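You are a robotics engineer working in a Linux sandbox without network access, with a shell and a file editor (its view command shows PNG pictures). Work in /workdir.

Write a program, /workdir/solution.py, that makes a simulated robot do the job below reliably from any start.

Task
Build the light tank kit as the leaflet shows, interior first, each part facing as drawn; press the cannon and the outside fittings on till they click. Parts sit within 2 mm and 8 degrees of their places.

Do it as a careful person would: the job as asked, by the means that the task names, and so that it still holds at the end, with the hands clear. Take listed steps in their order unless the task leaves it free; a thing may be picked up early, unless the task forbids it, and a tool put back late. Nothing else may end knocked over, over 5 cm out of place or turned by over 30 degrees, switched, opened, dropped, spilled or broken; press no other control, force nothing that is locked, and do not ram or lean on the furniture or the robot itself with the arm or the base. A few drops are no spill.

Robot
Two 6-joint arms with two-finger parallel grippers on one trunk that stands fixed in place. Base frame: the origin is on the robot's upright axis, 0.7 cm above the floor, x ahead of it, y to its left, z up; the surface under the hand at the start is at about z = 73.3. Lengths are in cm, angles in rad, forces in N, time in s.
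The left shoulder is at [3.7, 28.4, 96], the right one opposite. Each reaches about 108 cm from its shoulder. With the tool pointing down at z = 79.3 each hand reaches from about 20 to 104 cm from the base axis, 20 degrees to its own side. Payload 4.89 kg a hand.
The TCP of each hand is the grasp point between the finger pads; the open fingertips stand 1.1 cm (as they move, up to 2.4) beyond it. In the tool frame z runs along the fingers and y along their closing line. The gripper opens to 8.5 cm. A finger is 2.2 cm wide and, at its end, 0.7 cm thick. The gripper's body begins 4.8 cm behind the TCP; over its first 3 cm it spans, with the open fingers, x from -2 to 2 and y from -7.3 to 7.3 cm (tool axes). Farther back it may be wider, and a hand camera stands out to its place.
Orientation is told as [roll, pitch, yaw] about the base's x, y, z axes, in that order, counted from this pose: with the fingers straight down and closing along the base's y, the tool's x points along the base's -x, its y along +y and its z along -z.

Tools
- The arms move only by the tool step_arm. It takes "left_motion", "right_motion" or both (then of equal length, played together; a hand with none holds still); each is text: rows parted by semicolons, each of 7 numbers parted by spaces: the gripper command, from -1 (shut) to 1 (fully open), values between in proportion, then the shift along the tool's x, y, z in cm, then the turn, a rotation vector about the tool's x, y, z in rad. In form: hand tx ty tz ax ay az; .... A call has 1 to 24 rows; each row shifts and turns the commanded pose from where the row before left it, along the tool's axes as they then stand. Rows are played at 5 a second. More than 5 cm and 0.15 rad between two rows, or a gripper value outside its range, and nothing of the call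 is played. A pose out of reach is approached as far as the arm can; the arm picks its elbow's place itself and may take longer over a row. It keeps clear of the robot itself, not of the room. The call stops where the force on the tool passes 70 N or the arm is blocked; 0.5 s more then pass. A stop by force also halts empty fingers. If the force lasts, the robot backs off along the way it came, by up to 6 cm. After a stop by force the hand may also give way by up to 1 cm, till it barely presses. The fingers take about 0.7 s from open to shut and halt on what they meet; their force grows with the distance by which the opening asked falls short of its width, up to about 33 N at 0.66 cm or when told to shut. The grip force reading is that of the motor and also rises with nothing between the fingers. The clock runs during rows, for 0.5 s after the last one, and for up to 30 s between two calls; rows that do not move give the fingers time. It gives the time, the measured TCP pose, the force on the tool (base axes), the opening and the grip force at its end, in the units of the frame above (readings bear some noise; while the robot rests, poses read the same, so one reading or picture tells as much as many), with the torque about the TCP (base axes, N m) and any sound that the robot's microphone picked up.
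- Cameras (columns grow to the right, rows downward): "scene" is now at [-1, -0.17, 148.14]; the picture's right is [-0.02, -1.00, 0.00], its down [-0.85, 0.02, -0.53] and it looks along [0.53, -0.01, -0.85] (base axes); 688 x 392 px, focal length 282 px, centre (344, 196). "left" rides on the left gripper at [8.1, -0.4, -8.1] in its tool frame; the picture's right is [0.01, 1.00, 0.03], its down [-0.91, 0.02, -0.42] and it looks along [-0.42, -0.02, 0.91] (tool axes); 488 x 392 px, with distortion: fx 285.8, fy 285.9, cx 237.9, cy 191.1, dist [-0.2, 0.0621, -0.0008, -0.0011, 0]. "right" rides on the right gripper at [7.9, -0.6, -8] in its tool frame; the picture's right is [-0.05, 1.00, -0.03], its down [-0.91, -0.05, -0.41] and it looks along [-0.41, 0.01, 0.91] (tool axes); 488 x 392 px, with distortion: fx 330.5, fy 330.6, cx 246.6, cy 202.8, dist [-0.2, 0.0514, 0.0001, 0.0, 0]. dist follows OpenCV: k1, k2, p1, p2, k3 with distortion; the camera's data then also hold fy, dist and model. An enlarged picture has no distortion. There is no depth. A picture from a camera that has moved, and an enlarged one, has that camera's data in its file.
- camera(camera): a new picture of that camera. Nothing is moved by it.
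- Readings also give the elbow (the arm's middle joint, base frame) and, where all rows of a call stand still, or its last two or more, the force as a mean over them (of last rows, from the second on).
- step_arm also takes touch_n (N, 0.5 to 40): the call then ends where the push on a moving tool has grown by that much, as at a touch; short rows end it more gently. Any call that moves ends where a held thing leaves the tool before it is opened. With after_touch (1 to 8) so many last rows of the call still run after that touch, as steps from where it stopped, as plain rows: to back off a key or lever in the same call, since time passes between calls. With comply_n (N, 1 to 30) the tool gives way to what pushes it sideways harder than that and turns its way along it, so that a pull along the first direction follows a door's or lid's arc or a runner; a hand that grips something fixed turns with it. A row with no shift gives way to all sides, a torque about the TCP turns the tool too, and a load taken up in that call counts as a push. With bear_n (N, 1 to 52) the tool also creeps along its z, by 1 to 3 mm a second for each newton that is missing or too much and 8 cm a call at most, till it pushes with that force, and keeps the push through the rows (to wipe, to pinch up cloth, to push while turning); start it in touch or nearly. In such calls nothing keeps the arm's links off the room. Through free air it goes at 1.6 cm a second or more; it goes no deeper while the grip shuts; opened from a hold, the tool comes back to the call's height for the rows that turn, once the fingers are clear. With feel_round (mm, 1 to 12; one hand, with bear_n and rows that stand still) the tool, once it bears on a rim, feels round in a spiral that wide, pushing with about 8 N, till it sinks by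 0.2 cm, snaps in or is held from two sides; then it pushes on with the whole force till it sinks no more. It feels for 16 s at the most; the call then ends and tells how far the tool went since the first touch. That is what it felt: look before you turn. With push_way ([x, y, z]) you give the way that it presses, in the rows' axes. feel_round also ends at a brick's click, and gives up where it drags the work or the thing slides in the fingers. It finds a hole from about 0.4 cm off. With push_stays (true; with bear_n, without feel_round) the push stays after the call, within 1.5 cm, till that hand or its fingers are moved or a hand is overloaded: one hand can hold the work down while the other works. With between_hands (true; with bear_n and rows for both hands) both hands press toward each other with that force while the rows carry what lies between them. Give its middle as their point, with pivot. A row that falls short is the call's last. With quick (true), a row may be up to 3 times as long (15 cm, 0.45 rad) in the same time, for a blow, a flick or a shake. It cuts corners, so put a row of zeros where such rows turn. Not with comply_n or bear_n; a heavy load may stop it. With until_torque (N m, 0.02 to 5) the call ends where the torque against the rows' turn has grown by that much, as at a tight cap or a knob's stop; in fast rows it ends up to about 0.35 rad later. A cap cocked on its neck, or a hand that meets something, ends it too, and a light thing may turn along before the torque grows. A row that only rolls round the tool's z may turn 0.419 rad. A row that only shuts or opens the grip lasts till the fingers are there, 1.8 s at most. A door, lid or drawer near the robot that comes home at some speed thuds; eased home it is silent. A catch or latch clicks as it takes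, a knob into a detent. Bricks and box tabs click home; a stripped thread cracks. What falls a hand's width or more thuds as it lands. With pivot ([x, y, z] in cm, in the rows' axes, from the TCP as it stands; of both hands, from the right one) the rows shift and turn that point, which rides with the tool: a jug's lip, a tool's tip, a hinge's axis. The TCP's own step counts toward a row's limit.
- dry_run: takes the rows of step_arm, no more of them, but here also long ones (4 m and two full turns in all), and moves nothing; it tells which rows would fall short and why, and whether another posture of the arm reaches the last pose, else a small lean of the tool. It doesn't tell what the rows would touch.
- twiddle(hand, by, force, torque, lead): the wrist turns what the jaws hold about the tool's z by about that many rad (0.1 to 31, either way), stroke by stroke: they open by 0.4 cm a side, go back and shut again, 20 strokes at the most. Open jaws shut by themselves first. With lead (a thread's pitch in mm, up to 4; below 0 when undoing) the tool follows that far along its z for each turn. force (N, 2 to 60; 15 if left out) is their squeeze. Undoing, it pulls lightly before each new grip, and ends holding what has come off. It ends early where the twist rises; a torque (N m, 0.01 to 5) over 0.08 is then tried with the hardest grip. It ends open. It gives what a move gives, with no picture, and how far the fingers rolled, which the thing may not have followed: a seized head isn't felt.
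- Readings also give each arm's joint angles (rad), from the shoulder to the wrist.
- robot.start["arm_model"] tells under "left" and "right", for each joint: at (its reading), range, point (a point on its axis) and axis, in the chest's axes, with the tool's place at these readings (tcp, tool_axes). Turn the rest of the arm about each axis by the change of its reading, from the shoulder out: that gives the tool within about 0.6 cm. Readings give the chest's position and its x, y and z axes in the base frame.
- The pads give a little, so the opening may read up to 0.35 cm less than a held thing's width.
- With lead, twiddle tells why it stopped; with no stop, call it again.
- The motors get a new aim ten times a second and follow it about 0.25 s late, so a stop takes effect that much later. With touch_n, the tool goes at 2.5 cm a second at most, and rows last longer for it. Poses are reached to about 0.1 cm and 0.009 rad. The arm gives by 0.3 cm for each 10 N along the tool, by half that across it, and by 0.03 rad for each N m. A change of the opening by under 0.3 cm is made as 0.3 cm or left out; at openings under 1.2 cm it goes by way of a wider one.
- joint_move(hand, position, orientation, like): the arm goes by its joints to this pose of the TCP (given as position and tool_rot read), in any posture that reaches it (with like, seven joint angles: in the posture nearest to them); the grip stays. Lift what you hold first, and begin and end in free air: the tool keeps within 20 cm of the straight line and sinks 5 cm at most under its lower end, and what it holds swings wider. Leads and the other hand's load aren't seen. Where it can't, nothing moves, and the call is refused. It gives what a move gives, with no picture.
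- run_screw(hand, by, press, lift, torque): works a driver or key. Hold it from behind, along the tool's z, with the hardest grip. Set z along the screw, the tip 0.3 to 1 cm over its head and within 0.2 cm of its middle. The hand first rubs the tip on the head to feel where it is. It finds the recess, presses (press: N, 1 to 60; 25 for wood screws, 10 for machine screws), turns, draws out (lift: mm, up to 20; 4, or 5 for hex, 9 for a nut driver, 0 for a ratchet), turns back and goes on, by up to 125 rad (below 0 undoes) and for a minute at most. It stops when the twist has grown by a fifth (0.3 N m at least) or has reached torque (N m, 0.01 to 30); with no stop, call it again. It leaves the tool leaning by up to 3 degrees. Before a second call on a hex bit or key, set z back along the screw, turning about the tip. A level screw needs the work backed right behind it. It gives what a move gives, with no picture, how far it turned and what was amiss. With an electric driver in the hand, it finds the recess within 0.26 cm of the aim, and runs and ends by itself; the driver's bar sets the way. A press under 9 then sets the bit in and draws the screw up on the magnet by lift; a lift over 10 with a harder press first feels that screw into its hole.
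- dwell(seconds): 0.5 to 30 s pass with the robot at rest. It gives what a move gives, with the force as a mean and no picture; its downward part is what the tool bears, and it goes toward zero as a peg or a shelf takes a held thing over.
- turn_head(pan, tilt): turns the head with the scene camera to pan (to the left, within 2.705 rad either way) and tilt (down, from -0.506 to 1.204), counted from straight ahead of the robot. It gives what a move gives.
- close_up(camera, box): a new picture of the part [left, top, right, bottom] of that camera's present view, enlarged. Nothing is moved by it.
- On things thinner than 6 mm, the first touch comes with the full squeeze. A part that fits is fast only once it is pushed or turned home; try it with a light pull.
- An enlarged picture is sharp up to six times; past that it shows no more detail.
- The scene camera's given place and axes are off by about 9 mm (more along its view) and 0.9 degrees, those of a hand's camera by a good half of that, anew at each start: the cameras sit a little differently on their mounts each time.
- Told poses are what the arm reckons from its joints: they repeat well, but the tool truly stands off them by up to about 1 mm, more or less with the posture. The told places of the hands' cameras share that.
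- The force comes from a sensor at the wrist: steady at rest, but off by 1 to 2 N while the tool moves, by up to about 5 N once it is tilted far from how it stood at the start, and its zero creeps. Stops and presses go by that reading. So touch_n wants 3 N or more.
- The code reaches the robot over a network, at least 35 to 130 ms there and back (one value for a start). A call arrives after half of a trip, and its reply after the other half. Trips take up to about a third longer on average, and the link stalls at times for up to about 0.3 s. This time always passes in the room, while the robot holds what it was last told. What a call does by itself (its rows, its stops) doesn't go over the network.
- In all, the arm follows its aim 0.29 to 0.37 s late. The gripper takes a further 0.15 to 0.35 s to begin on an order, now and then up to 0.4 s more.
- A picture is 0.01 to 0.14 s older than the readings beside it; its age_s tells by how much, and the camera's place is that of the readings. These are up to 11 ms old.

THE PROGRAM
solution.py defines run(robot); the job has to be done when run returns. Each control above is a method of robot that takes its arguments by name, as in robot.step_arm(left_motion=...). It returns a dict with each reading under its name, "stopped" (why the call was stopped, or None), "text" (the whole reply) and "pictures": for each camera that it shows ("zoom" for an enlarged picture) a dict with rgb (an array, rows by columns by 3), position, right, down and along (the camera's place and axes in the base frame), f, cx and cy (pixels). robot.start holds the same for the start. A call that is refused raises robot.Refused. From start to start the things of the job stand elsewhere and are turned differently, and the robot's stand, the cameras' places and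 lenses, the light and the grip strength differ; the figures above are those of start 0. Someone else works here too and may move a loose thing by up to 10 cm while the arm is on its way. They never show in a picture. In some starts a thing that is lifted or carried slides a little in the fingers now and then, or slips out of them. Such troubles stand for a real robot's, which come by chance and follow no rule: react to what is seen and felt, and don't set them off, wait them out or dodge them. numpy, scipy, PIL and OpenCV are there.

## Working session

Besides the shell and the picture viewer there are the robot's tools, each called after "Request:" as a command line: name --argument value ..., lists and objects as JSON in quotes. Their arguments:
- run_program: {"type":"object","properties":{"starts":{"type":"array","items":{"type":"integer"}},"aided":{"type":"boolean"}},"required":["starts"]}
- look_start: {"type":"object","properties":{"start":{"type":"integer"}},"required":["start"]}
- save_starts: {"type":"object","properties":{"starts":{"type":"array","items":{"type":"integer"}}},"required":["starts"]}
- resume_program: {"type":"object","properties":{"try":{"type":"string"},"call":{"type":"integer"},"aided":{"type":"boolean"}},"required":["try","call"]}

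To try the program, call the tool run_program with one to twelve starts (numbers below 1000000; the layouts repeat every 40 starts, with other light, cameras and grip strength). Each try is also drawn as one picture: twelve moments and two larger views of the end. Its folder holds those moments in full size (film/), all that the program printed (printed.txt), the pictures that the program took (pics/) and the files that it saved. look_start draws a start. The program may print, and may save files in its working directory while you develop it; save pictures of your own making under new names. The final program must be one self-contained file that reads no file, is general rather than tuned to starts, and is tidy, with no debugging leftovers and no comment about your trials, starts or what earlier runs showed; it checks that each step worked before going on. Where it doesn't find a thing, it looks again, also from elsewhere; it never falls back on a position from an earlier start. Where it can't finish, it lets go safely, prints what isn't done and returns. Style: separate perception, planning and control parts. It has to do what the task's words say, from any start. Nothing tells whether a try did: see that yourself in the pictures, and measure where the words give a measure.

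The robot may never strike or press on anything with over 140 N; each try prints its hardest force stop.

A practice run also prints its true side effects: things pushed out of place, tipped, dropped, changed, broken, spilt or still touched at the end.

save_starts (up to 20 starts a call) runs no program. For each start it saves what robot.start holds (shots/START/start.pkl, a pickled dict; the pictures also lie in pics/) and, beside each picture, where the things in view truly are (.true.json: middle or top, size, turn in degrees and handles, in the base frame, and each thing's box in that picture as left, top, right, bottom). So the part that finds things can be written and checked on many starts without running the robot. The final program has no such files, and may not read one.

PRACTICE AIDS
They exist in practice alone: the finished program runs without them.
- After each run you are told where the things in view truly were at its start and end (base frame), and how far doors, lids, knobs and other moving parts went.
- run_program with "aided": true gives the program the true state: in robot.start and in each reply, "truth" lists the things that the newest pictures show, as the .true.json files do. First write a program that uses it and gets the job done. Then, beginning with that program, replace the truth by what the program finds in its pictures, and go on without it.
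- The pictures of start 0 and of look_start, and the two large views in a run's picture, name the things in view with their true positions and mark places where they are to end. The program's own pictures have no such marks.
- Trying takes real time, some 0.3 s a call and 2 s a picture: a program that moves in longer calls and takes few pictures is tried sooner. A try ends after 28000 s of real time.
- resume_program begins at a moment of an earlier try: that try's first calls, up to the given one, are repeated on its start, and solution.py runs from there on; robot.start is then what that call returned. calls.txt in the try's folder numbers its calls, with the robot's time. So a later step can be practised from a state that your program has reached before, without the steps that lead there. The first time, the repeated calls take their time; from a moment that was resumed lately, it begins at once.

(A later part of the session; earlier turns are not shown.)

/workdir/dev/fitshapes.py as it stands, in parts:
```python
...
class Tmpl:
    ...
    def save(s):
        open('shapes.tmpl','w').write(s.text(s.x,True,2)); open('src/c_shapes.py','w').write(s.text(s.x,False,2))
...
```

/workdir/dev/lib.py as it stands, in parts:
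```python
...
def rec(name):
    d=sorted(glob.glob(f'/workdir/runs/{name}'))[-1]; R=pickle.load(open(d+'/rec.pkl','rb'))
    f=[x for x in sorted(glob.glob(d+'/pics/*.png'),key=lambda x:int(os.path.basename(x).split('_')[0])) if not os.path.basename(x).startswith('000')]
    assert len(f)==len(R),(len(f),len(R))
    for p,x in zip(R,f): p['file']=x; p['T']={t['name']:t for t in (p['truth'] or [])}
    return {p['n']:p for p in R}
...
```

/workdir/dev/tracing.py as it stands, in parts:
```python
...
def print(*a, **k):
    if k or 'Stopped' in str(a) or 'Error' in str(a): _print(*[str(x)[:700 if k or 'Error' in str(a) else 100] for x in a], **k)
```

```bash
cd /workdir/dev && cat src/l_job.py; cat tracing.py
```

```text
# ======================================================================================
# The job
# ======================================================================================

class Builder:
    """Looks the work place over and builds the parts in, one after the other."""

    TRIES = 12      # for each part, moves to a better place included
    HARDEST = 54    # the hardest press, in N
    # The tries to get a part onto its pegs: how far aside it is held, and the push in N.
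    OFFERS = ((0 * X, 18), (0 * X, HARDEST), (0.16 * X, 18), (-0.16 * X, 18), (0.16 * Y, 18), (-0.16 * Y, 18))

    def __init__(self, robot):
        self.arms = {side: Arm(robot, side) for side in OUTWARD}
        self.eyes = Eyes(robot, self.arms)
        self.world, self.rests = None, {}
        self.setbacks = Setback, robot.Refused

    def build(self):
        self.get_bearings()
        self.take_stock()
        upset = False
        while part := self.world.next_part():
            part.tries += 1
            if part.tries > self.TRIES:
                raise Setback(f'the {part.kind.name} could not be built in')
            try:
                if upset:
                    self.empty_hands()
                    self.take_stock()
                upset = False
                self.work_on(part)
            except self.setbacks as setback:
                print(f'{part.kind.name}: {setback}')
                upset = part.troubled = True
        self.withdraw()

    def get_bearings(self):
        for _ in range(3):
            try:
                self.survey()
                self.calibrate_cameras()
                return self.calibrate_fingers()
            except self.setbacks as setback:
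                print(f'hull: {setback}')
        raise Setback('the hull could not be measured')

    def work_on(self, part):
        """Takes one step with a part. The tank is looked over after any trouble, and when it is finished."""
        self.find(part)
        if part.troubled:
            self.review()
        if part is self.world.next_part():
            self.move_once(part)
        if part.built_in and (part.troubled or not self.world.next_part()):
            self.review()

    def move_once(self, part):
        """Brings the part to its seat or to a better place, or clears a neighbour out of its way."""
        if part.faced and not part.kind.clicks and sits(part.body, part, self.world):
            return self.world.build_in(part)
        move = next_move(part, self.world, self.hindrances())
        if move and move.part is not part:
            self.find(move.part)
            move = part.body and next_move(part, self.world, self.hindrances())
        if not move:
            raise Setback('there is no way to take it')
        arm = self.take_turn(move.side)
        if isinstance(move, Drag):
            return self.drag(arm, move)
        self.pick_up(arm, move)
        if move.seats:
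            self.seat(arm, move)
        else:
            self.set_down(arm, move)

    def empty_hands(self):
        for arm in self.arms.values():
            if arm.part:
                carry = CarryPlanner(arm.part, self.world, self.hindrances(), arm.side, arm.grasp).to_any_place()
                if not carry:
                    raise Setback(f'there is no place to put the {arm.part.kind.name} down')
                self.set_down(self.take_turn(arm.side), carry)

    def withdraw(self):
        self.empty_hands()
        self.send_arms(self.rests)

    # ---- Moving about ----

    def other(self, side):
        return next(arm for arm in self.arms.values() if arm.side != side)

    def choose_rests(self, away_from):
        self.rests = {side: resting_pose(side, self.world, away_from) for side in self.arms}

    def hindrances(self):
        """For each arm, the other one at its rest."""
        idle = {side: self.other(side).side for side in self.arms}
        return {side: arm_bodies(idle[side], self.rests[idle[side]], WIDEST) for side in self.arms}

    def travel(self, arm, goal, opening=None):
        if opening and abs(opening - arm.asked_opening) > 0.01:
            arm.asked_opening = opening
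        elif np.abs(apply(arm.tool, arm.outline) - apply(goal, arm.outline)).max() < 0.2:
            return
        tools = route(arm.side, arm.tool, goal, arm.outline, self.world, self.other(arm.side).bodies, bool(arm.part))
        if not tools:
            raise Setback(f'the {arm.side} arm has no clear way')
        arrived = arm.follow(tools)
        if arm.part:
            arm.check_grip()
        if not arrived:
            arm.rise(2.0)
            raise Setback(f'the {arm.side} arm was stopped on its way')
        if np.linalg.norm((arm.tool - goal)[:3, 3]) > 1.5:
            self.world.snags.append(elbow_body(arm.side, goal))
            raise Setback(f'the {arm.side} arm has fallen short')

    def send_arms(self, goals):
        for arm in sorted(self.arms.values(), key=lambda arm: arm.tool[2, 3]):
            self.travel(arm, goals[arm.side])

    def take_turn(self, side):
        """Gives an arm the room to work."""
        idle = self.other(side)
        self.travel(idle, self.rests[idle.side])
        return self.arms[side]

    # ---- Looking ----

    def survey(self):
        """Finds the hull, the leaflet, the board and the table, roughly."""
        for arm in self.arms.values():
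            arm.rise(max(HIGHEST - arm.tool[2, 3], 0.1))
        for spot in (None, (60, 0), (55, 30), (55, -30)):
            if spot:
                self.eyes.turn_head_to(np.array([*spot, TABLE_HEIGHT]))
            view = self.eyes.from_head()
            if hull := sight_hull(view):
                view.green = self.eyes.greens['scene'] = green_of(hull, [view])
                self.world = sight_room(view, hull)
                self.choose_rests(hull.middle)
                self.eyes.turn_head_to(hull.middle)
                return
        raise Setback('the hull is nowhere to be seen')

    def clear_the_view(self):
        eye = self.eyes.lenses['scene']['position']
        self.send_arms({side: unhiding_pose(side, self.world, eye) for side in self.arms})

    def calibrate_cameras(self):
        """Learns the hull's pose, the kit's size and how the cameras sit, from views of the hull."""
        hull, views = self.world.tank, []
        for side in self.arms:
            arm = self.take_turn(side)
            for tool in calibration_viewpoints(side, self.world, self.hindrances()):
                self.travel(arm, tool)
                views.append((side, self.eyes.from_hand(arm, hull.middle, hull.shape.radius + 2)))
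        self.clear_the_view()
        views.append(('scene', self.eyes.panorama(hull.points)))
        measures = measure_hull(views, hull)
        if not measures:
            raise Setback('its views do not agree')
        hull, size, self.eyes.errors = measures
        self.eyes.greens = {camera: green_of(hull, [view for name, view in views if name == camera])
                            for camera in self.eyes.errors}
        self.world = sight_room(self.eyes.from_head(), hull)
        self.world.parts = kit_parts(size)

    def calibrate_fingers(self, opening=4.5):
        """Learns how far each hand's fingertips stand from its camera, by touching a fender."""
        for side in self.arms:
            tool = feeling_pose(side, self.world, self.hindrances(), opening)
            if tool is None:
                continue
            arm = self.take_turn(side)
            self.travel(arm, shift(3 * Z) @ tool, opening)
            if not still_there(self.world.tank, self.eyes.from_hand(arm, tool[:3, 3], 8.0), []):
                raise Setback('it has moved')
            if not arm.creep(shift(0.8 * Z) @ tool) or arm.creep(shift(-0.8 * Z) @ tool, stride=0.1, touch=4.0):
                raise Setback('it is not felt where it is seen')
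            arm.rest_lightly()
            arm.tip_error = arm.tip_error @ shift(Z * (arm.tool - tool)[2, 3])
            arm.rise(3.0)

    def take_stock(self):
        """Looks with the head where the tank and all loose parts are."""
        world = self.world
        self.clear_the_view()
        view = self.eyes.panorama(work_area(world, 3.0))
        tank = sight_tank(view, world.tank, 14, FLAT).body
        if np.abs(tank.points - world.tank.points).max() > 0.4:
            world.tank = tank
        world.board = trimmed(world.board, view, world.things())
        held = [arm.part for arm in self.arms.values()]
        parts = [part for part in world.parts if not part.built_in and part not in held]
        self.note(sight_parts([view], table_patches(view, world), parts, world))

    def note(self, sightings):
        """Takes sightings of parts over; a faint one doesn't oust what is known."""
        moved = [part for part, seen in sightings.items() if not part.body or seen.likeness > 0.4]
        for part in moved:
            part.body = sightings[part].body
        for part in self.world.parts:
            if part.body and part not in moved and any(overlap(part.body, other.body) for other in moved):
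                part.body = None

    def look_closely(self, target, radius, looks):
        """Two views of a body and what lies round it, from a hand; the place is added to the looks."""
        tools = {side: arm.tool for side, arm in self.arms.items()}
        viewpoints = stereo_viewpoints(target, self.world, self.hindrances(), tools, looks)
        if not viewpoints:
            return []
        arm, views = self.take_turn(viewpoints[0]), []
        for tool in viewpoints[1]:
            self.travel(arm, tool, WIDEST)
            views.append(self.eyes.from_hand(arm, target.middle, radius))
        looks.append((views[0].eye + views[1].eye) / 2)
        return views

    def inspect(self, part, target, radius, likely=True):
        """Looks for a part round a body, and measures its neighbours; tells whether it is there.

        A part that isn't plainly upright is looked at from another side too. Where it is likely
        to be, it is sought in any pose.
        """
        world, views = self.world, []
        self.choose_rests(target.middle)
        parts = [part] + [other for other in world.parts if other is not part and not other.built_in
                          and (not other.body or np.linalg.norm(other.body.middle - target.middle) < radius)]
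        for _ in range(2):
            views += self.look_closely(target, radius, part.looks)
            patches = [Patch(view, target.middle, (radius, radius), PART_STEP) for view in views]
            sightings = sight_parts(views, patches, parts, world)
            seen = sightings.get(part, NOTHING)
            if seen.likeness > 0.45 and seen.body.upright or seen.likeness < 0.3 and not likely:
                break
        if views and seen.likeness < 0.45 and (likely or seen.body or world.tank.is_near(target.middle, 6)):
            sightings[part] = best([seen, sight_stray(views, part, target.middle, radius, world)])
        part.body = None
        self.note({other: seen for other, seen in sightings.items() if seen.likeness > 0.3})
        if part.body and part.kind.rivets:
            part.body, part.faced = faced_by_rivets(part, views)
        return part.body is not None

    def find(self, part):
        """Measures where a part lies; if it isn't where it was, it is searched for."""
        def is_round(spot, likely):
            spot = np.r_[spot[:2], self.world.level]
            return self.inspect(part, Body(part.shape, shift(spot)), 11.0, likely) and is_there()

        def is_there():
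            supposed = part.body
            if not self.inspect(part, supposed, part.shape.radius + 4.5):
                part.mirages.append(supposed.middle)
            return part.body is not None

        lost_at, part.lost_at = part.lost_at, None
        if part.body and is_there() or lost_at is not None and is_round(lost_at, True):
            return
        for _ in range(2):
            self.take_stock()
            if part.body and is_there():
                return
        if not any(is_round(spot, False) for spot in search_spots(self.world)):
            raise Setback('it is nowhere to be seen')

    def review(self):
        """Looks the tank over; parts that have come off their pegs are to be built in anew."""
        world = self.world
        self.choose_rests(world.tank.middle)
        if views := self.look_closely(world.tank, world.tank.shape.radius, []):
            world.tank = fit(world.tank, views, world.loose(), slack=LEVEL)
            for part in dislodged(views, world):
                print(f'{part.kind.name}: it has left its place')
                world.loosen(part)

    # ---- Handling ----

    def last_look(self, arm, part):
        """Checks from a hand that is about to touch a part that it still lies as it did."""
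        view = self.eyes.from_hand(arm, part.body.middle, part.shape.radius + 1)
        part.body = still_there(part.body, view, [self.world.board, *self.world.things(without=part)])
        if not part.body:
            raise Setback('it has moved')

    def drag(self, arm, drag):
        arm.set_fingers(0)
        self.travel(arm, shift(5 * Z) @ drag.tool)
        self.last_look(arm, drag.part)
        if arm.creep(shift(-Z) @ drag.tool, stride=0.3, touch=4.0):
            raise Setback('it is not felt where it is seen')
        arm.wipe(drag.way)
        arm.rise(3.0)
        drag.part.body = drag.part.body.moved(shift(drag.way))

    def pick_up(self, arm, carry):
        part, grasp, world = carry.part, carry.grasp, self.world
        self.travel(arm, approach(part.body.pose @ grasp.hold, APPROACH), carry.opening)
        self.last_look(arm, part)
        tool = part.body.pose @ grasp.hold
        arm.creep(approach(tool, 3.5), tool)
        short = apply(inverse(tool), arm.tool[:3, 3]) * [1, 0, 1]
        if np.linalg.norm(short) < 0.25:
            arm.set_fingers(0)
        if abs(arm.opening - grasp.width) > 0.25:
            world.misgrips.append(tool)
            arm.set_fingers(carry.opening)
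            raise Setback('the fingers did not get hold of it')
        arm.part, arm.grasp, arm.clicked = part, Grasp(grasp.hold @ shift(short), grasp.width), False
        part.body = None

    def set_down(self, arm, carry):
        part, tool = arm.part, carry.goal.pose @ arm.grasp.hold
        self.travel(arm, shift(4.5 * Z) @ tool)
        arm.creep(shift(-0.5 * Z) @ tool, stride=0.3, touch=4.0)
        arm.check_grip()
        arm.let_go()
        arm.set_fingers(arm.opening + 0.8)
        part.body = carry.goal
        part.moves += 1

    def sight_load_and_tank(self, arm, point, reaches):
        """Measures in one picture how the part sits in the fingers and where the tank stands."""
        world = self.world
        arm.check_grip()
        view = self.eyes.from_hand(arm, point, 8.0)
        load = sight_load(view, arm.load, arm.tool, world.tank)
        arm.grasp = Grasp(inverse(load.pose) @ arm.tool, arm.grasp.width)
        tank = fit(world.tank, [view], [load], reaches, LEVEL)
        if sighting(tank, [view], [load]).likeness < 0.25:
            self.take_stock()
            raise Setback('the tank has moved')
        world.tank = tank

    def seat(self, arm, carry):
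        """Sets the held part on its pegs, presses it home if it has to click, and checks it."""
        part, world = arm.part, self.world
        seat = inverse(world.tank.pose) @ carry.goal.pose
        hover = hover_offset(part.shape, seat, world.tank.shape)

        def tool_at(offset):
            return world.tank.pose @ shift(offset) @ seat @ arm.grasp.hold

        def height():
            return arm.tool[2, 3] - tool_at(0 * Z)[2, 3]

        def is_on_pegs():
            return arm.clicked or height() < max(0.35 if part.kind.clicks else 0.3, carry.fall + 0.2)

        self.travel(arm, tool_at(Z * (world.tank.shape.high[2] - seat[2, 3] + 1.5)))
        self.sight_load_and_tank(arm, carry.goal.middle, (0.8, 0.4, 0.2, 0.08))
        for nudge, push in self.OFFERS:
            arm.creep(tool_at(hover * [1, 1, 0] + Z * max(height() - 1, hover[2])), tool_at(hover))
            self.sight_load_and_tank(arm, carry.goal.middle, (0.3, 0.15, 0.06))
            arm.creep(tool_at(hover + nudge), tool_at(nudge + 0.8 * Z), tool_at(nudge - 0.8 * Z), stride=0.15)
            arm.check_grip()
            if height() > 1.2:
                raise Setback('it meets something over its seat')
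            if not is_on_pegs():
                arm.press_down(push if part.kind.clicks else push / 2, depth=height() - 0.2)
                arm.check_grip()
            if is_on_pegs():
                break
            arm.rise(max(hover[2] - height(), 0.3))
        else:
            raise Setback('it does not go onto its pegs')
        if part.kind.clicks:
            arm.press_down(self.HARDEST, depth=0.3)
        arm.let_go()
        arm.rise(6.0)
        seen = sight_seated(self.eyes.from_hand(arm, carry.goal.middle, 7.0), part, world)
        part.body = world.seated(part)
        perched = seen and (seen.middle - part.body.middle)[2] > 0.35
        if (arm.clicked or not perched and self.press_on(part)) if part.kind.clicks else sits(seen, part, world):
            world.build_in(part)
        else:
            part.body, part.troubled = seen or part.body, True

    def press_on(self, part):
        """Presses with shut fingers on top of a part that should be on its pegs; tells whether it clicks."""
        touches = touching_poses(part, part.body.pose[:3, 3], self.world, self.hindrances())
        if not touches:
            return False
        side, tool = touches[0]
        arm = self.take_turn(side)
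        arm.clicked = False
        arm.set_fingers(0)
        self.travel(arm, shift(3 * Z) @ tool)
        if arm.creep(shift(Z) @ tool) and not arm.creep(shift(-0.8 * Z) @ tool, stride=0.15):
            if abs(arm.tool - tool)[2, 3] < 0.4:
                arm.press_down(self.HARDEST, depth=0.5)
        arm.rise(4.0)
        return arm.clicked


def run(robot):
    builder = Builder(robot)
    try:
        builder.build()
    except builder.setbacks as reason:
        parts = builder.world.parts if builder.world else []
        left = [part.kind.name for part in parts if not part.built_in] if parts else ['all']
        print(f'Stopped: {reason}. Parts not built in: {", ".join(left) or "none"}.')
        if builder.world:
            with suppress(*builder.setbacks):
                builder.withdraw()


# ---- development tracing (not part of the final program) ----
import time as _time, pickle as _pickle, traceback as _tb
from PIL import Image as _Image
np.set_printoptions(suppress=True, precision=2, linewidth=200)
_LOG = open('trace.txt', 'w'); _T0 = _time.time(); _N = [0]; _REC = []; _B = [None]; _LIM = [200]
def _say(*a): print('[%4d p%d]' % (_time.time() - _T0, _N[0]), *a, file=_LOG, flush=True)
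def _d(a, b):
    o = inverse(b) @ a; return '%s %sdeg' % (o[:3, 3], np.degrees(turn_vector(o)).round(1))
def _name(shape): return next((p.kind.name for p in _B[0].world.parts if p.shape is shape), '?')
def _state():
    w = _B[0].world
    box = lambda b: (b.shape.low, b.shape.high, b.pose)
    return w and dict(t=box(w.table), b=box(w.board), l=w.leaflet.pose, h=w.tank.pose, size=w.parts[0].size if w.parts else 1,
                      parts=[(p.body and p.body.pose, p.built_in) for p in w.parts],
                      arms={k: (a.tool, a.opening, a.part and w.parts.index(a.part), a.grasp and (a.grasp.hold, a.grasp.width)) for k, a in _B[0].arms.items()},
                      errors=_B[0].eyes.errors, greens=dict(_B[0].eyes.greens))
class _Robot:
    def __init__(s, r): s.r = r; s.start = r.start; s.Refused = r.Refused
    def __getattr__(s, n):
        def f(**k):
            if _N[0] > _LIM[0]: raise RuntimeError('dev picture limit')
            r = getattr(s.r, n)(**k)
            for c, p in r.get('pictures', {}).items():
                _N[0] += 1
                _REC.append(dict(n=_N[0], cam=k.get('camera'), pic={a: b for a, b in p.items() if a != 'rgb'}, state=_state(), truth=r.get('truth'), where=[x.name for x in _tb.extract_stack()][-9:]))
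            if n == 'step_arm' and (r['stopped'] or r.get('heard') or 'bear_n' in k or 'push' in [x.name for x in _tb.extract_stack(limit=4)]):
                side = 'left' if 'left_motion' in k else 'right'
                _say('     ', side, 'bear%s' % k['bear_n'] if 'bear_n' in k else 'push' * ('touch_n' not in k), str(r['stopped'] or '')[:95].replace('the force on the tool ', ''), r.get('heard', ''), np.array(r[side + '_position']), r[side + '_contact_force'], r[side + '_opening'])
            return r
        return f
def _wrap(owner, name, after=None, before=None):
    old = owner[name] if isinstance(owner, dict) else getattr(owner, name)
    def new(*a, **k):
        if before: before(*a, **k)
        r = old(*a, **k)
        if after: after(r, *a, **k)
        return r
    owner.__setitem__(name, new) if isinstance(owner, dict) else setattr(owner, name, new)
_G = globals()
_wrap(Builder, '__init__', before=lambda s, r: _B.__setitem__(0, s))
_wrap(_G, 'measure_hull', lambda r, *a: r and _say('CAL', r[0].pose[:3, 3], '%.2f size %.4f' % (np.degrees(heading(r[0].pose[:3, 0])), r[1]), ' '.join('%s%.2f' % x for x in measure_hull.seen[0]), measure_hull.seen[1], {k: _d(e, np.eye(4)) for k, e in r[2].items()}))
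_wrap(_G, 'sight_parts', lambda r, v, *a: _say(' seen%d' % len(v), '; '.join('%s %.2f' % (p.kind.name, s.likeness) + (' %s t%d' % (s.body.middle.round(1), np.degrees(np.arccos(min(s.body.pose[2, 2], 1))))) * bool(len(v) > 1 or s.likeness < .45) for p, s in r.items()), '| unseen', [p.kind.name for p in a[1] if p not in r]))
def _carry(c, *a):
    if not c: return _say(' NO CARRY')
    if isinstance(c, Drag): return _say('DRAG', c.part.kind.name, c.side, 't%d' % np.degrees(tilt(c.tool)), c.tool[:3, 2], c.way)
    h = c.grasp.hold
    _say('CARRY %s %s c%.1f t%d/%d %s z%.2f w%.2f f%.2f o%.1f %s' % (c.part.kind.name, c.side, c.cost, np.degrees(tilt(c.part.body.pose @ h)), np.degrees(tilt(c.goal.pose @ h)), 'XYZ'[np.abs(h[:3, 1]).argmax()], apply(h, [0, 0, fingertip(c.grasp.width)])[2], c.grasp.width, c.fall, c.opening - c.grasp.width, 'SEAT' if c.seats else 'MOVE %s' % c.goal.middle))
_wrap(_G, 'next_move', _carry)
_wrap(Builder, 'pick_up', lambda r, s, arm, c: _say('  held %.2f' % arm.opening, _d(arm.grasp.hold, c.grasp.hold)))
_wrap(_G, 'sight_load', lambda r, v, load, tool, t: _say('  load', ' | '.join('%.2f %s' % (s.likeness, _d(s.body.pose @ inverse(load.pose) @ tool, tool)) + '*' * (s.body is r) for s in sight_load.seen)))
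_wrap(_G, 'sight_seated', lambda r, v, p, w: _say('  seated' + ' NOT' * (not sits(r, p, w)), ' | '.join('%.2f %s' % (s.likeness, _d(s.body.pose, w.seated(p).pose)) + '*' * (s.body is r) for s in sight_seated.seen)))
_wrap(_G, 'sight_stray', lambda s, v, p, *a: _say(' STRAY %s %.2f' % (p.kind.name, s.likeness), s.body and (s.body.middle.round(1), s.body.pose[:3, 2])))
_wrap(Arm, 'follow', lambda r, a, tools, **k: r and np.abs(a.tool - tools[-1])[:3, 3].max() > .6 and _say('  SHORT', a.side, tools[-1][:3, 3], _d(a.tool, tools[-1]), np.array(posture(a.side, tools[-1], False)[:3])))
def _sighting(r, body, *a, **k):
    caller = _tb.extract_stack(limit=3)[0].name; w = _B[0].world
    if caller == 'sight_load_and_tank': _say('  tank %.2f' % r.likeness, _d(body.pose, w.tank.pose))
    if caller == 'still_there': _say('  pre %.2f' % r.likeness, [_d(body.pose, b.pose) for b in w.things() if b.shape is body.shape][0])
_wrap(_G, 'sighting', _sighting)
_wrap(Arm, 'let_go', before=lambda a: _say('  let go at', _d(a.load.pose, _B[0].world.tank.pose @ a.part.seat), a.opening))
_wrap(Builder, 'calibrate_fingers', lambda r, s: _say('TIPS', [a.tip_error[2, 3].round(3) for a in s.arms.values()]))
_wrap(_G, 'touching_poses', lambda r, p, *a: _say(' TOUCH', p.kind.name, r and (r[0][0], r[0][1][:3, 3], tilt(r[0][1]).round(2))))
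_wrap(Builder, 'press_on', lambda r, s, p: _say(' TOPPRESS', r))
_wrap(_G, 'dislodged', lambda r, v, w: _say(' REVIEW', 'LOOSE' * bool(r), [p.kind.name for p in r], ' '.join('%s %.2f;' % (_name(s)[:8], l) for s, a, b, l in dislodged.seen if a > .4 * b + 20)))
_wrap(Setback, '__init__', before=lambda s, *a: _say('SETBACK', *a))
_run = run
def run(robot):
    try: _run(_Robot(robot))
    except Exception: print("Error", _tb.format_exc()[-160:]); _say(_tb.format_exc())
    finally:
        _pickle.dump(_REC, open('rec.pkl', 'wb')); _say('END')
_print = print
def print(*a, **k):
    if k or 'Stopped' in str(a) or 'Error' in str(a): _print(*[str(x)[:700 if k or 'Error' in str(a) else 100] for x in a], **k)
```

```bash
cd /workdir/dev && cat > t60.py <<'E'
from lib import *
R=rec('030_start67')
for n in range(164,172):
    p=R[n]; T=p['T']
    print(n,os.path.basename(p['file']),p['where'][-5:-2],[(k[5:10],np.array(T[k]['centre']),T[k]['yaw'],T[k].get('tilt')) for k in ('tank lower hull','tank turret') if k in T])
ims=[np.array(Image.open(R[n]['file']).convert('RGB').resize((488,392))) for n in (165,166,167,171)]
Image.fromarray(np.vstack([np.hstack(ims[:2]),np.hstack(ims[2:])])).save('v/a.png')
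E
python t60.py; grep -n "^4[0-9][0-9] " /workdir/runs/030_start67/calls.txt | awk -F: '{print $2}' | sed -n 70,100p | tr '\n' ';'
```

```text
164 556_zoom.png ['pick_up', 'last_look', 'from_hand'] [('lower', array([69.1, 13.3, 77.7]), -51.0, 0), ('turre', array([71. , 10.9, 82.9]), -50.0, 0)]
165 561_zoom.png ['seat', 'sight_load_and_tank', 'from_hand'] [('lower', array([69.1, 13.3, 77.7]), -51.0, 0), ('turre', array([71. , 10.9, 82.9]), -50.0, 0)]
166 564_zoom.png ['seat', 'sight_load_and_tank', 'from_hand'] [('lower', array([69.1, 13.3, 77.7]), -51.0, 0), ('turre', array([71. , 10.9, 82.9]), -50.0, 0)]
167 570_zoom.png ['move_once', 'seat', 'from_hand'] [('lower', array([69.1, 13.3, 77.7]), -51.0, 0), ('turre', array([69.5, 10.1, 83.2]), -46.0, 11)]
168 572_zoom.png ['inspect', 'look_closely', 'from_hand'] [('lower', array([69.1, 13.3, 77.7]), -51.0, 0), ('turre', array([69.5, 10.1, 83.2]), -46.0, 11)]
169 574_zoom.png ['inspect', 'look_closely', 'from_hand'] [('lower', array([69.1, 13.3, 77.7]), -51.0, 0), ('turre', array([69.5, 10.1, 83.2]), -46.0, 11)]
170 576_zoom.png ['pick_up', 'last_look', 'from_hand'] [('lower', array([69.1, 13.3, 77.7]), -51.0, 0), ('turre', array([69.5, 10.1, 83.2]), -46.0, 11)]
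171 580_zoom.png ['seat', 'sight_load_and_tank', 'from_hand'] [('lower', array([69.1, 13.3, 77.7]), -51.0, 0), ('turre', array([69.5, 10.1, 83.2]), -46.0, 11)]
469 1008.8 s step_arm;470 1008.9 s close_up;471 1017.2 s step_arm;472 1018.3 s step_arm;473 1018.4 s close_up;474 1021.4 s step_arm;475 1023.3 s step_arm;476 1028.9 s step_arm;477 1030.2 s step_arm;478 1034.1 s step_arm;479 1035.6 s step_arm;480 1037.3 s step_arm;481 1041.9 s step_arm;482 1042.0 s close_up;483 1044.2 s step_arm;484 1044.3 s close_up;485 1050.1 s step_arm;486 1050.2 s close_up;487 1053.2 s step_arm;488 1055.1 s step_arm;489 1060.6 s step_arm;490 1062.2 s step_arm;491 1062.3 s close_up;492 1064.0 s step_arm;493 1064.1 s close_up;494 1067.4 s step_arm;495 1068.5 s step_arm;496 1070.2 s step_arm;497 1071.9 s step_arm;498 1074.5 s step_arm;499 1074.5 s close_up;
```

View /workdir/dev/v/a.png

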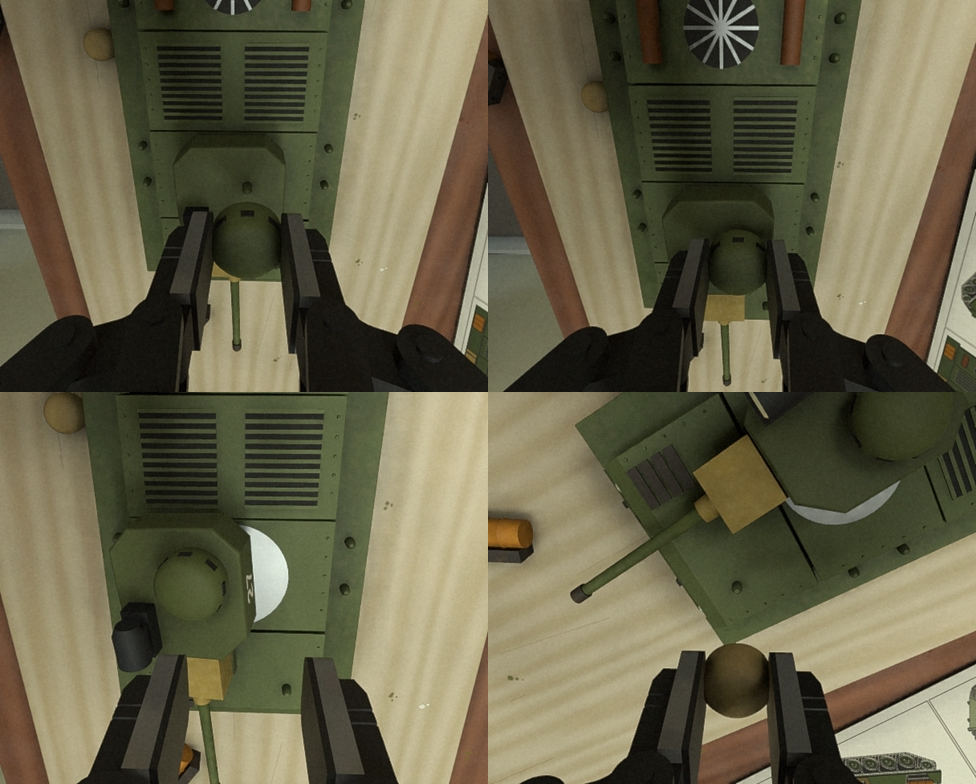

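```bash
cd /workdir/dev && cat src/j_grasping.py
```

```text
# ======================================================================================
# Planning: grasps and carries
# ======================================================================================

@dataclass(eq=False)
class Grasp:
    hold: np.ndarray    # the tool's pose in the part's frame
    width: float
    cost: float = 0.0


Carry = namedtuple('Carry', 'cost part side grasp opening goal fall seats')
Drag = namedtuple('Drag', 'part side tool way')
RELEASE = 0.4    # how much the fingers open to let go


@lru_cache
def grasp_families(shape, symmetry):
    """Grasps across the shape's outer faces, in lists of one tool rotation each, the best first."""
    spins = [turn(Z * angle) for angle in np.linspace(0, 2 * np.pi, max(symmetry, 4), endpoint=False)]
    spins += [turn(X * side * np.pi / 2) for side in SIDES]
    families = [grasps_on(shape.firm, spin @ DOWN @ turn(Y * pitch * np.pi / 12))
                for spin in spins for pitch in range(24)]
    return [family for family in families if family]


def grasps_on(shape, rotation):
    """Grasps of one tool rotation, rated by the patches of the shape that the two pads touch."""
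    local = shape.points @ rotation
    low, high = local.min(0), local.max(0)
    width = high[1] - low[1]
    if width > WIDEST - 1.2:
        return []
    spots = grid(np.arange(low[0] + 0.03, high[0], 0.1), np.arange(low[2] + 0.01, high[2], 0.05))
    faces = [spots.reshape(-1, 2) @ [X, Z] + Y * y for y in (low[1] + 0.06, high[1] - 0.06)]
    faces = [face[shape.distance(face @ rotation.T, 0.01) < 0] for face in faces]
    if not all(map(len, faces)):
        return []
    grasps = []
    for aside in (0, -0.3, 0.3, -0.6, 0.6, -0.9, 0.9, -1.3, 1.3, -2.0, 2.0, -3.0, 3.0):
        x = min(faces, key=len)[:, 0].mean() + aside
        strips = [face[np.abs(face[:, 0] - x) < 1.1] for face in faces]
        if not all(len(strip) and np.ptp(strip[:, 0]) > 0.25 for strip in strips):
            continue
        for bite in (0.39, 0.55, 0.7, 0.85, 1.05, 1.3, 1.6, 2.0):
            tip = max(strip[:, 2].min() for strip in strips) + bite
            patches = [strip[strip[:, 2] < tip] for strip in strips]
            one, other = (patch.mean(0) for patch in patches)
            if tip < high[2] and np.linalg.norm((one - other)[::2]) < 0.2 * width:
                area, lever = min(map(len, patches)) * 0.1 * 0.05, np.linalg.norm((rotation @ (one + other) / 2)[:2])
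                pinch = pose(rotation, rotation @ [x, (low[1] + high[1]) / 2, tip - bite / 2])
                cost = 0.5 / area + 0.25 / bite + 0.6 * lever + 0.3 * abs(aside)
                grasps.append(Grasp(pinch @ shift(Z * (bite / 2 - fingertip(width))), width, cost))
    return sorted(grasps, key=lambda grasp: grasp.cost)


class CarryPlanner:
    """Finds ways to take one part from where it lies to its seat, or to a better place.

    A side and a grasp are given for a part that is held already. A start of None leaves the
    taking out of the plan. A daring plan may take the part with next to no room for the fingers.
    """

    def __init__(self, part, world, hindrances, side=None, grasp=None, daring=False):
        self.part, self.world, self.hindrances = part, world, hindrances
        self.daring, self.margin = daring, 0.02 if daring else 0.14
        self.sides = [side] if side else list(OUTWARD)
        self.things = [world.table, world.board, *world.things(without=part)]
        self.obstacles = {side: [*world.obstacles(without=part), *hindrances[side]] for side in OUTWARD}
        self.families = [[grasp]] if grasp else grasp_families(part.shape, part.kind.symmetry)
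        self.seats, self.rests = world.seatings(part), stable_turns(part.shape)
        self.strain, self.taking, self.stands = map(lru_cache(None), (self._strain, self._taking, self._stands))
        self.dead_ends = set()

    def _has_room(self, body):
        """Whether the part can stand so, clear of other things and of the board's edge."""
        ground = self.world.ground(body.points + 0.8 * unit(body.points - body.middle))
        return (gap(body.skeleton, self.world.things(without=self.part), 1.0) >= 1.0
                and np.abs(ground - body.bottom).max() < BOARD_THICKNESS / 2
                and not is_overhung(body, self.world.tank, 1.0))

    def _stands(self, face, place):
        """The part on one of its faces at a place, in those headings in which there is room for it."""
        return list(filter(self._has_room, laid_at(self.part.shape, self.rests[face], place)))

    def _strain(self, side, body, grasp):
        return strain(side, body.pose @ grasp.hold, [body, *self.obstacles[side]]) if body else 0.0

    def _taking(self, start, grasp):
        """The cost of getting the fingers round the part, and the opening for that."""
        if not start:
            return 0.0, None
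        tool = start.pose @ grasp.hold
        doubt = 1.5 * sum(grasp_likeness(tool, failed) for failed in self.world.misgrips)
        if tip_height(start, grasp) < 0.1 or doubt > 2.2 and not self.daring:
            return np.inf, None
        for spare, cost in ((1.1, 0.0), (0.6, 0.8)):
            room = finger_gap(tool, grasp.width, grasp.width + spare, self.things)
            if room > self.margin and can_approach(tool, grasp.width + spare, self.world.tank, 0.3 + 2 * self.margin):
                return doubt + cost + 3 * (0.35 - room), grasp.width + spare
        return np.inf, None

    def _leaving(self, goal, grasp, pressed):
        """The cost of letting go, and how far the part then has to fall."""
        opening = grasp.width + RELEASE
        for fall in (0.0,) if pressed else (0.0, 0.22, 0.45, 0.56):
            if tip_height(goal, grasp) + fall > 0:
                tool = shift(Z * fall) @ goal.pose @ grasp.hold
                room = finger_gap(tool, grasp.width, opening, self.things)
                if room > (0.12 if pressed else 0.03) and can_approach(tool, opening, self.world.tank, 0.4):
                    return 4 * fall + 2 * (0.35 - room), fall
        return np.inf, None

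    def _options(self, start, goals, seats):
        """Ways to carry as (cost without the grasp's, side, grasps, goal), the most promising first."""
        queue = []
        for family, side, goal in itertools.product(self.families, self.sides, goals):
            tilts = [tilt(body.pose @ family[0].hold) for body in (goal, start) if body]
            if max(tilts) < STEEPEST and not (seats and tilts[0] > 0.55):
                skew = 6 * seats * tilts[0]
                queue.append((family[0].cost + skew + 2 * np.dot(tilts, tilts), len(queue), skew, side, family, goal))
        heapq.heapify(queue)
        while queue:
            bound, number, skew, side, family, goal = heapq.heappop(queue)
            if skew is None:
                yield bound - family[0].cost, side, family, goal
            else:
                strains = self.strain(side, start, family[0])
                strains += self.strain(side, goal, family[0]) if strains < np.inf else 0
                heapq.heappush(queue, (family[0].cost + skew + strains, number, None, side, family, goal))

    def _best(self, start, goals, seats, limit=np.inf):
        """The best carry from a start to one of the goals, if it costs less than the limit."""
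        if start and not self.daring and is_overhung(start, self.world.tank, 0.1):
            return None
        carry = None
        for strains, side, family, goal in self._options(start, goals, seats):
            limit -= 0.04 * bool(carry)
            if strains + family[0].cost >= limit:
                break
            for grasp in itertools.takewhile(lambda grasp: strains + grasp.cost < limit, family):
                taking, opening = self.taking(start, grasp)
                if strains + grasp.cost + taking < limit:
                    leaving, fall = self._leaving(goal, grasp, seats and self.part.kind.clicks)
                    if strains + grasp.cost + taking + leaving < limit:
                        limit = strains + grasp.cost + taking + leaving
                        carry = Carry(limit, self.part, side, grasp, opening, goal, fall, seats)
        return carry

    @cached_property
    def ideal(self):
        return self._best(None, self.seats, True)

    def can_take(self, body):
        return bool(self._best(body, [body], False))

    def to_seat(self, start, allowance=2.5):
        """A carry to the seat that costs at most an allowance more than the ideal one."""
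        return self.ideal and self._best(start, self.seats, True, self.ideal.cost + allowance)

    def to_any_place(self):
        places = free_places(self.world, self.part, self.world.tank.middle)
        return self._best(None, [goal for face in range(len(self.rests)) for place in places[:5]
                                 for goal in self.stands(face, place)], False)

    def _staging(self, start, faces, places, onward):
        """A carry onto one of the faces at one of the places, from where the onward planner finds a way."""
        for face, place in itertools.product(faces, places):
            while carry := self._best(start, [goal for goal in self.stands(face, place)
                                              if (goal, onward) not in self.dead_ends], False):
                if onward(carry.goal):
                    return carry
                self.dead_ends.add((carry.goal, onward))
        return None

    def to_better_place(self, away_from=None):
        """A carry that stands the part where it can be taken to its seat, or a step toward that.

        A part that can't be stood upright at once is first laid on another face, and if that
        can't be done either, it is first turned round as it lies.
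        """
        body, faces = self.part.body, range(len(self.rests))
        if not self.ideal or not self.can_take(body):
            return None
        places = free_places(self.world, self.part, body.middle, away_from)
        as_it_lies = max(faces, key=lambda face: self.rests[face][2] @ body.pose[2, :3])

        def to_upright(start, count=3):
            return self._staging(start, [0], places[:count], self.to_seat)

        def to_other_face(start, count=2):
            return self._staging(start, faces, places[:count], to_upright)

        return (to_upright(body, len(places)) or to_other_face(body, len(places))
                or self._staging(body, [as_it_lies], places[:2], to_other_face))

    def drag(self):
        """A pull by its top that brings a part that can't be taken to where it can, or None."""
        body = self.part.body
        if self.can_take(body):
            return None
        touches = touching_poses(self.part, apply(body.pose, body.shape.centre_of_mass), self.world, self.hindrances)
        rooms = {thing: gap(body.skeleton, [thing], 0.6) - 0.2 for thing in self.things}
        for length, angle in itertools.product((2, 3, 5, 8, 12), np.arange(16) * np.pi / 8):
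            way = turn(Z * angle) @ X * length
            steps = [shift(step) for step in beads(0 * way, way, 1.0)]
            if all(gap(apply(step, body.skeleton), [thing], 0.6) > rooms[thing] for step in steps for thing in rooms) \
                    and self.world.table.is_near(body.points + way, np.array([-2, -2, 20])).all() \
                    and all(self.can_take(body.moved(step)) for step in steps[-2:]):
                for side, tool in touches:
                    if all(finger_gap(step @ tool, 0, 0, self.things) > 0.3
                           and strain(side, step @ tool, self.obstacles[side]) < np.inf for step in steps):
                        return Drag(self.part, side, tool, way)
        return None


def grasp_likeness(tool, other):
    """How alike two tool poses are in their place, their closing line and their lean (0 to 1)."""
    between = inverse(tool) @ other
    return np.exp(-np.square(between[:3, 3]).sum()) * between[1, 1] ** 8 * (1 + between[2, 2] ** 8) / 2


def tip_height(body, grasp):
    """How far the fingertips stay over the lowest point of the body that they hold."""
    tips = [(side * 1.1, 0, fingertip(grasp.width)) for side in SIDES]
    return apply(body.pose @ grasp.hold, tips)[:, 2].min() - body.bottom


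def laid_at(shape, rest, place):
    """The shape, resting in a given way, at a place and in each of eight headings."""
    foot = np.r_[(rest @ shape.middle)[:2], (shape.points @ rest[2]).min()]
    return [Body(shape, pose(turn(Z * k * np.pi / 4), place) @ pose(rest, -foot)) for k in range(8)]


def free_places(world, part, near, away_from=None, count=10):
    """Roomy places on the board or the table for a part, the handiest first."""
    def off_the_edge(rim):
        return world.board.is_near(spots, np.array([-rim, -rim, 5])) | ~world.board.is_near(spots, rim + 3)

    table, radius = world.table, part.shape.radius
    spots = grid(*(np.arange(low, high, 1.0) for low, high in zip(table.shape.low[:2], table.shape.high[:2])))
    spots = apply(table.pose, spots.reshape(-1, 2) @ [X, Y])
    spots = spots[table.is_near(spots, np.array([-radius - 3.5, -radius - 3.5, 5])) & off_the_edge(0.55 * radius + 1)]
    if away_from:
        spots = spots[~away_from.is_near(spots, radius + 10)]
    spots[:, 2] = world.ground(spots)
    room = np.min([thing.distance(spots + Z * height, radius + 4)
                   for thing in world.things(without=part) for height in (0.6, 1.5, 4.0)], axis=0)
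    handy = (world.tank.middle + [50, 0, world.level]) / 2
    cost = (0.1 * np.linalg.norm(spots - handy, axis=1) + 0.04 * np.linalg.norm(spots - near, axis=1)
            - room - 0.4 * world.tank.distance(spots + 4 * Z, 10) - off_the_edge(radius + 1))
    spots, places = spots[np.argsort(cost)][room[np.argsort(cost)] > 0.6 * radius + 1], []
    while len(spots) and len(places) < count:
        tool = pose(DOWN, spots[0] + 3 * Z)
        in_reach = any(strain(side, tool, [world.leaflet, *world.fixtures()]) < np.inf for side in OUTWARD)
        places += [tuple(spots[0])] * in_reach
        spots = spots[np.linalg.norm(spots - spots[0], axis=1) > (6 if in_reach else 2)]
    return places


def next_move(part, world, hindrances):
    """The next step toward building a part in: a carry of it or of a part in its way, or a drag."""
    others = [other for other in world.parts if other.body and other is not part]
    others.sort(key=lambda other: gap(part.body.points, [other.body], 30))

    def carry(planner):
        return part.faced and planner.to_seat(part.body, 2.5 + part.moves) or planner.to_better_place()

    def move_or_clearing(plan, daring):
        def move_without(count):
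            emptier = replace(world, parts=[other for other in world.parts if other not in others[:count]])
            return plan(CarryPlanner(part, emptier, hindrances, daring=daring))

        move = move_without(0)
        if move or not others or not move_without(len(others)):
            return move
        clearings = (CarryPlanner(other, world, hindrances, daring=daring).to_better_place(part.body)
                     for other in reversed(others[:next(filter(move_without, itertools.count(1)))]))
        return next(filter(None, clearings), None)

    return move_or_clearing(carry, False) or move_or_clearing(CarryPlanner.drag, False) or move_or_clearing(carry, True)
```

```bash
cd /workdir/dev && cat src/e_robot.py; grep -n "def gap" -A32 src/*.py | cut -d- -f3- | head -60
```

```text
# ======================================================================================
# Shapes: the robot
# ======================================================================================

OUTWARD = {'left': 1, 'right': -1}
DOWN = np.diag([-1.0, 1.0, -1.0])    # the tool's axes when its fingers point straight down
WIDEST = 8.5
UPPER_ARM, FOREARM, WRIST_OFFSET, WRIST_LINK, TOOL_LENGTH = 42.5, 39.2, 13.4, 10.0, 24.2
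CAMERA_PLACE, CAMERA_END, CAMERA_RADIUS = np.array([8.0, -0.5, -8.0]), np.array([8.5, 0, -9.3]), 2.4
TRUNK = Body(Shape([block('black', (-20, 16), 53, (0, 81))]), np.eye(4))
NECK = Body(Shape([rod('black', 7, 81, 160, facets=8)]), np.eye(4))

Posture = namedtuple('Posture', 'azimuth stretch roll limbs')


def posture(side, tool, strict=True):
    """How the arm stands for a tool pose; if it can't, None or else the nearest that it can.

    Stretch is the cosine of the elbow's angle; limbs are (end, end, radius), the upper arm first.
    """
    base = np.array([6.0, 42.0 * OUTWARD[side], 96.0])
    along = tool[:3, 2]
    wrist = tool[:3, 3] - TOOL_LENGTH * along
    distance = max(np.linalg.norm((wrist - base)[:2]), WRIST_OFFSET)
    azimuth = heading(wrist - base) + OUTWARD[side] * np.arcsin(WRIST_OFFSET / distance)
    ahead, left = turn(Z * azimuth).T[:2]
    inward, link = -OUTWARD[side] * left, unit(np.cross(along, left))
    hinge = wrist - WRIST_LINK * link
    forward, upward = (hinge - base) @ ahead, hinge[2] - base[2]
    stretch = (forward ** 2 + upward ** 2 - UPPER_ARM ** 2 - FOREARM ** 2) / (2 * UPPER_ARM * FOREARM)
    roll = np.arctan2(np.cross(link, tool[:3, 0]) @ along, -link @ tool[:3, 0])
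    if strict and not (distance > WRIST_OFFSET + 2 and -0.9 < stretch < 0.98 and abs(roll) < 2.98):
        return None
    stretch = np.clip(stretch, -1, 1)
    rise = np.arctan2(upward, forward) + np.arctan2(np.sqrt(1 - stretch ** 2), UPPER_ARM / FOREARM + stretch)
    elbow = base + UPPER_ARM * (np.cos(rise) * ahead + np.sin(rise) * Z)
    limbs = [(base + 13.8 * inward, elbow + 13.8 * inward, 5.5),
             (elbow + 2 * inward, elbow + 14 * inward, 5.5),
             (elbow + 0.7 * inward, hinge - 12.7 * inward, 4.0),
             (hinge - 14.7 * inward, hinge, 4.0),
             (hinge - link, wrist + link, 4.0),
             (wrist - 2 * along, wrist + 12.5 * along, 4.3),
             (*apply(tool, [(3, 0, -13), CAMERA_END]), CAMERA_RADIUS)]
    return Posture(azimuth, stretch, roll, limbs)


def fingertip(opening):
    """How far the fingertips stand beyond the TCP."""
    return np.sqrt(5.75 ** 2 - (opening / 2 - 0.55) ** 2) - 3.3


def finger_pieces(opening):
    """A finger's pad and links, each as a half width and an outline in the tool's y and z."""
    y, z = opening / 2, fingertip(opening)
    crank = (5.6 + 0.14 * opening, -6.6 - 0.28 * opening)
    return [(1.1, [(y, z), (y + 0.72, z), (y + 0.72, z - 3.75), (y, z - 3.75)]),
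            (0.75, [(y + 0.7, z - 0.5), (y + 1.35, z - 0.9), (y + 3.05, z - 4.9), (y + 0.1, z - 4.9)]),
            (1.95, [(y + 0.1, z - 4.3), (y + 0.75, z - 3.75), (y + 1.4, z - 4.3), (2.0, -7.9), (0.6, -7.9)]),
            (1.4, [(y + 1.5, z - 4.6), (y + 3.05, z - 4.9), crank, (3.0, -8.9)])]


@lru_cache
def gripper_shape(opening):
    return Shape([Solid('black', [(x, side * y, z) for y, z in outline for x in (-half, half)])
                  for half, outline in finger_pieces(opening) for side in SIDES])


@lru_cache
def gripper_points(*openings):
    """Points all over the fingers at each of the openings, and on the palm."""
    points = [(x, y, -6.0) for x in (-2, 0, 2) for y in (-2, 0, 2)]
    for half, outline in itertools.chain(*map(finger_pieces, openings)):
        fine = half < 1.2
        for a, b in zip(outline, outline[1:] + outline[:1]):
            points += [(x, side * y, z) for y, z in beads(a, b, 0.5 if fine else 1.5)[1:]
                       for x in beads(-half, half, 0.8 if fine else 2) for side in SIDES]
    return np.array(points)


def elbow_body(side, tool):
    return Body(Shape([block('grey', 1, 1, 1)]), shift(posture(side, tool, strict=False).limbs[1][0]))


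def arm_bodies(side, tool, opening):
    """The arm and its gripper, as things that hide or hinder."""
    stance = posture(side, tool)
    limbs = [rod('grey', radius + 0.5, -radius, np.linalg.norm(b - a) + radius, unit(b - a), 8).at(*a)
             for a, b, radius in (stance.limbs if stance else [])]
    return [Body(gripper_shape(round(opening, 1)), tool)] + ([Body(Shape(limbs), np.eye(4))] if limbs else [])


src/a_geometry.py:287:def gap(points, obstacles, limit, radii=0.0):
    """The least distance, up to a limit, between balls at the points and the obstacles."""
    least, radii = limit, np.broadcast_to(radii, len(points))
    for body in obstacles:
        near = body.is_near(points, limit + radii[:, None])
        if near.any():
            least = min(least, (body.distance(points[near], limit + radii.max()) - radii[near]).min())
    return least
```

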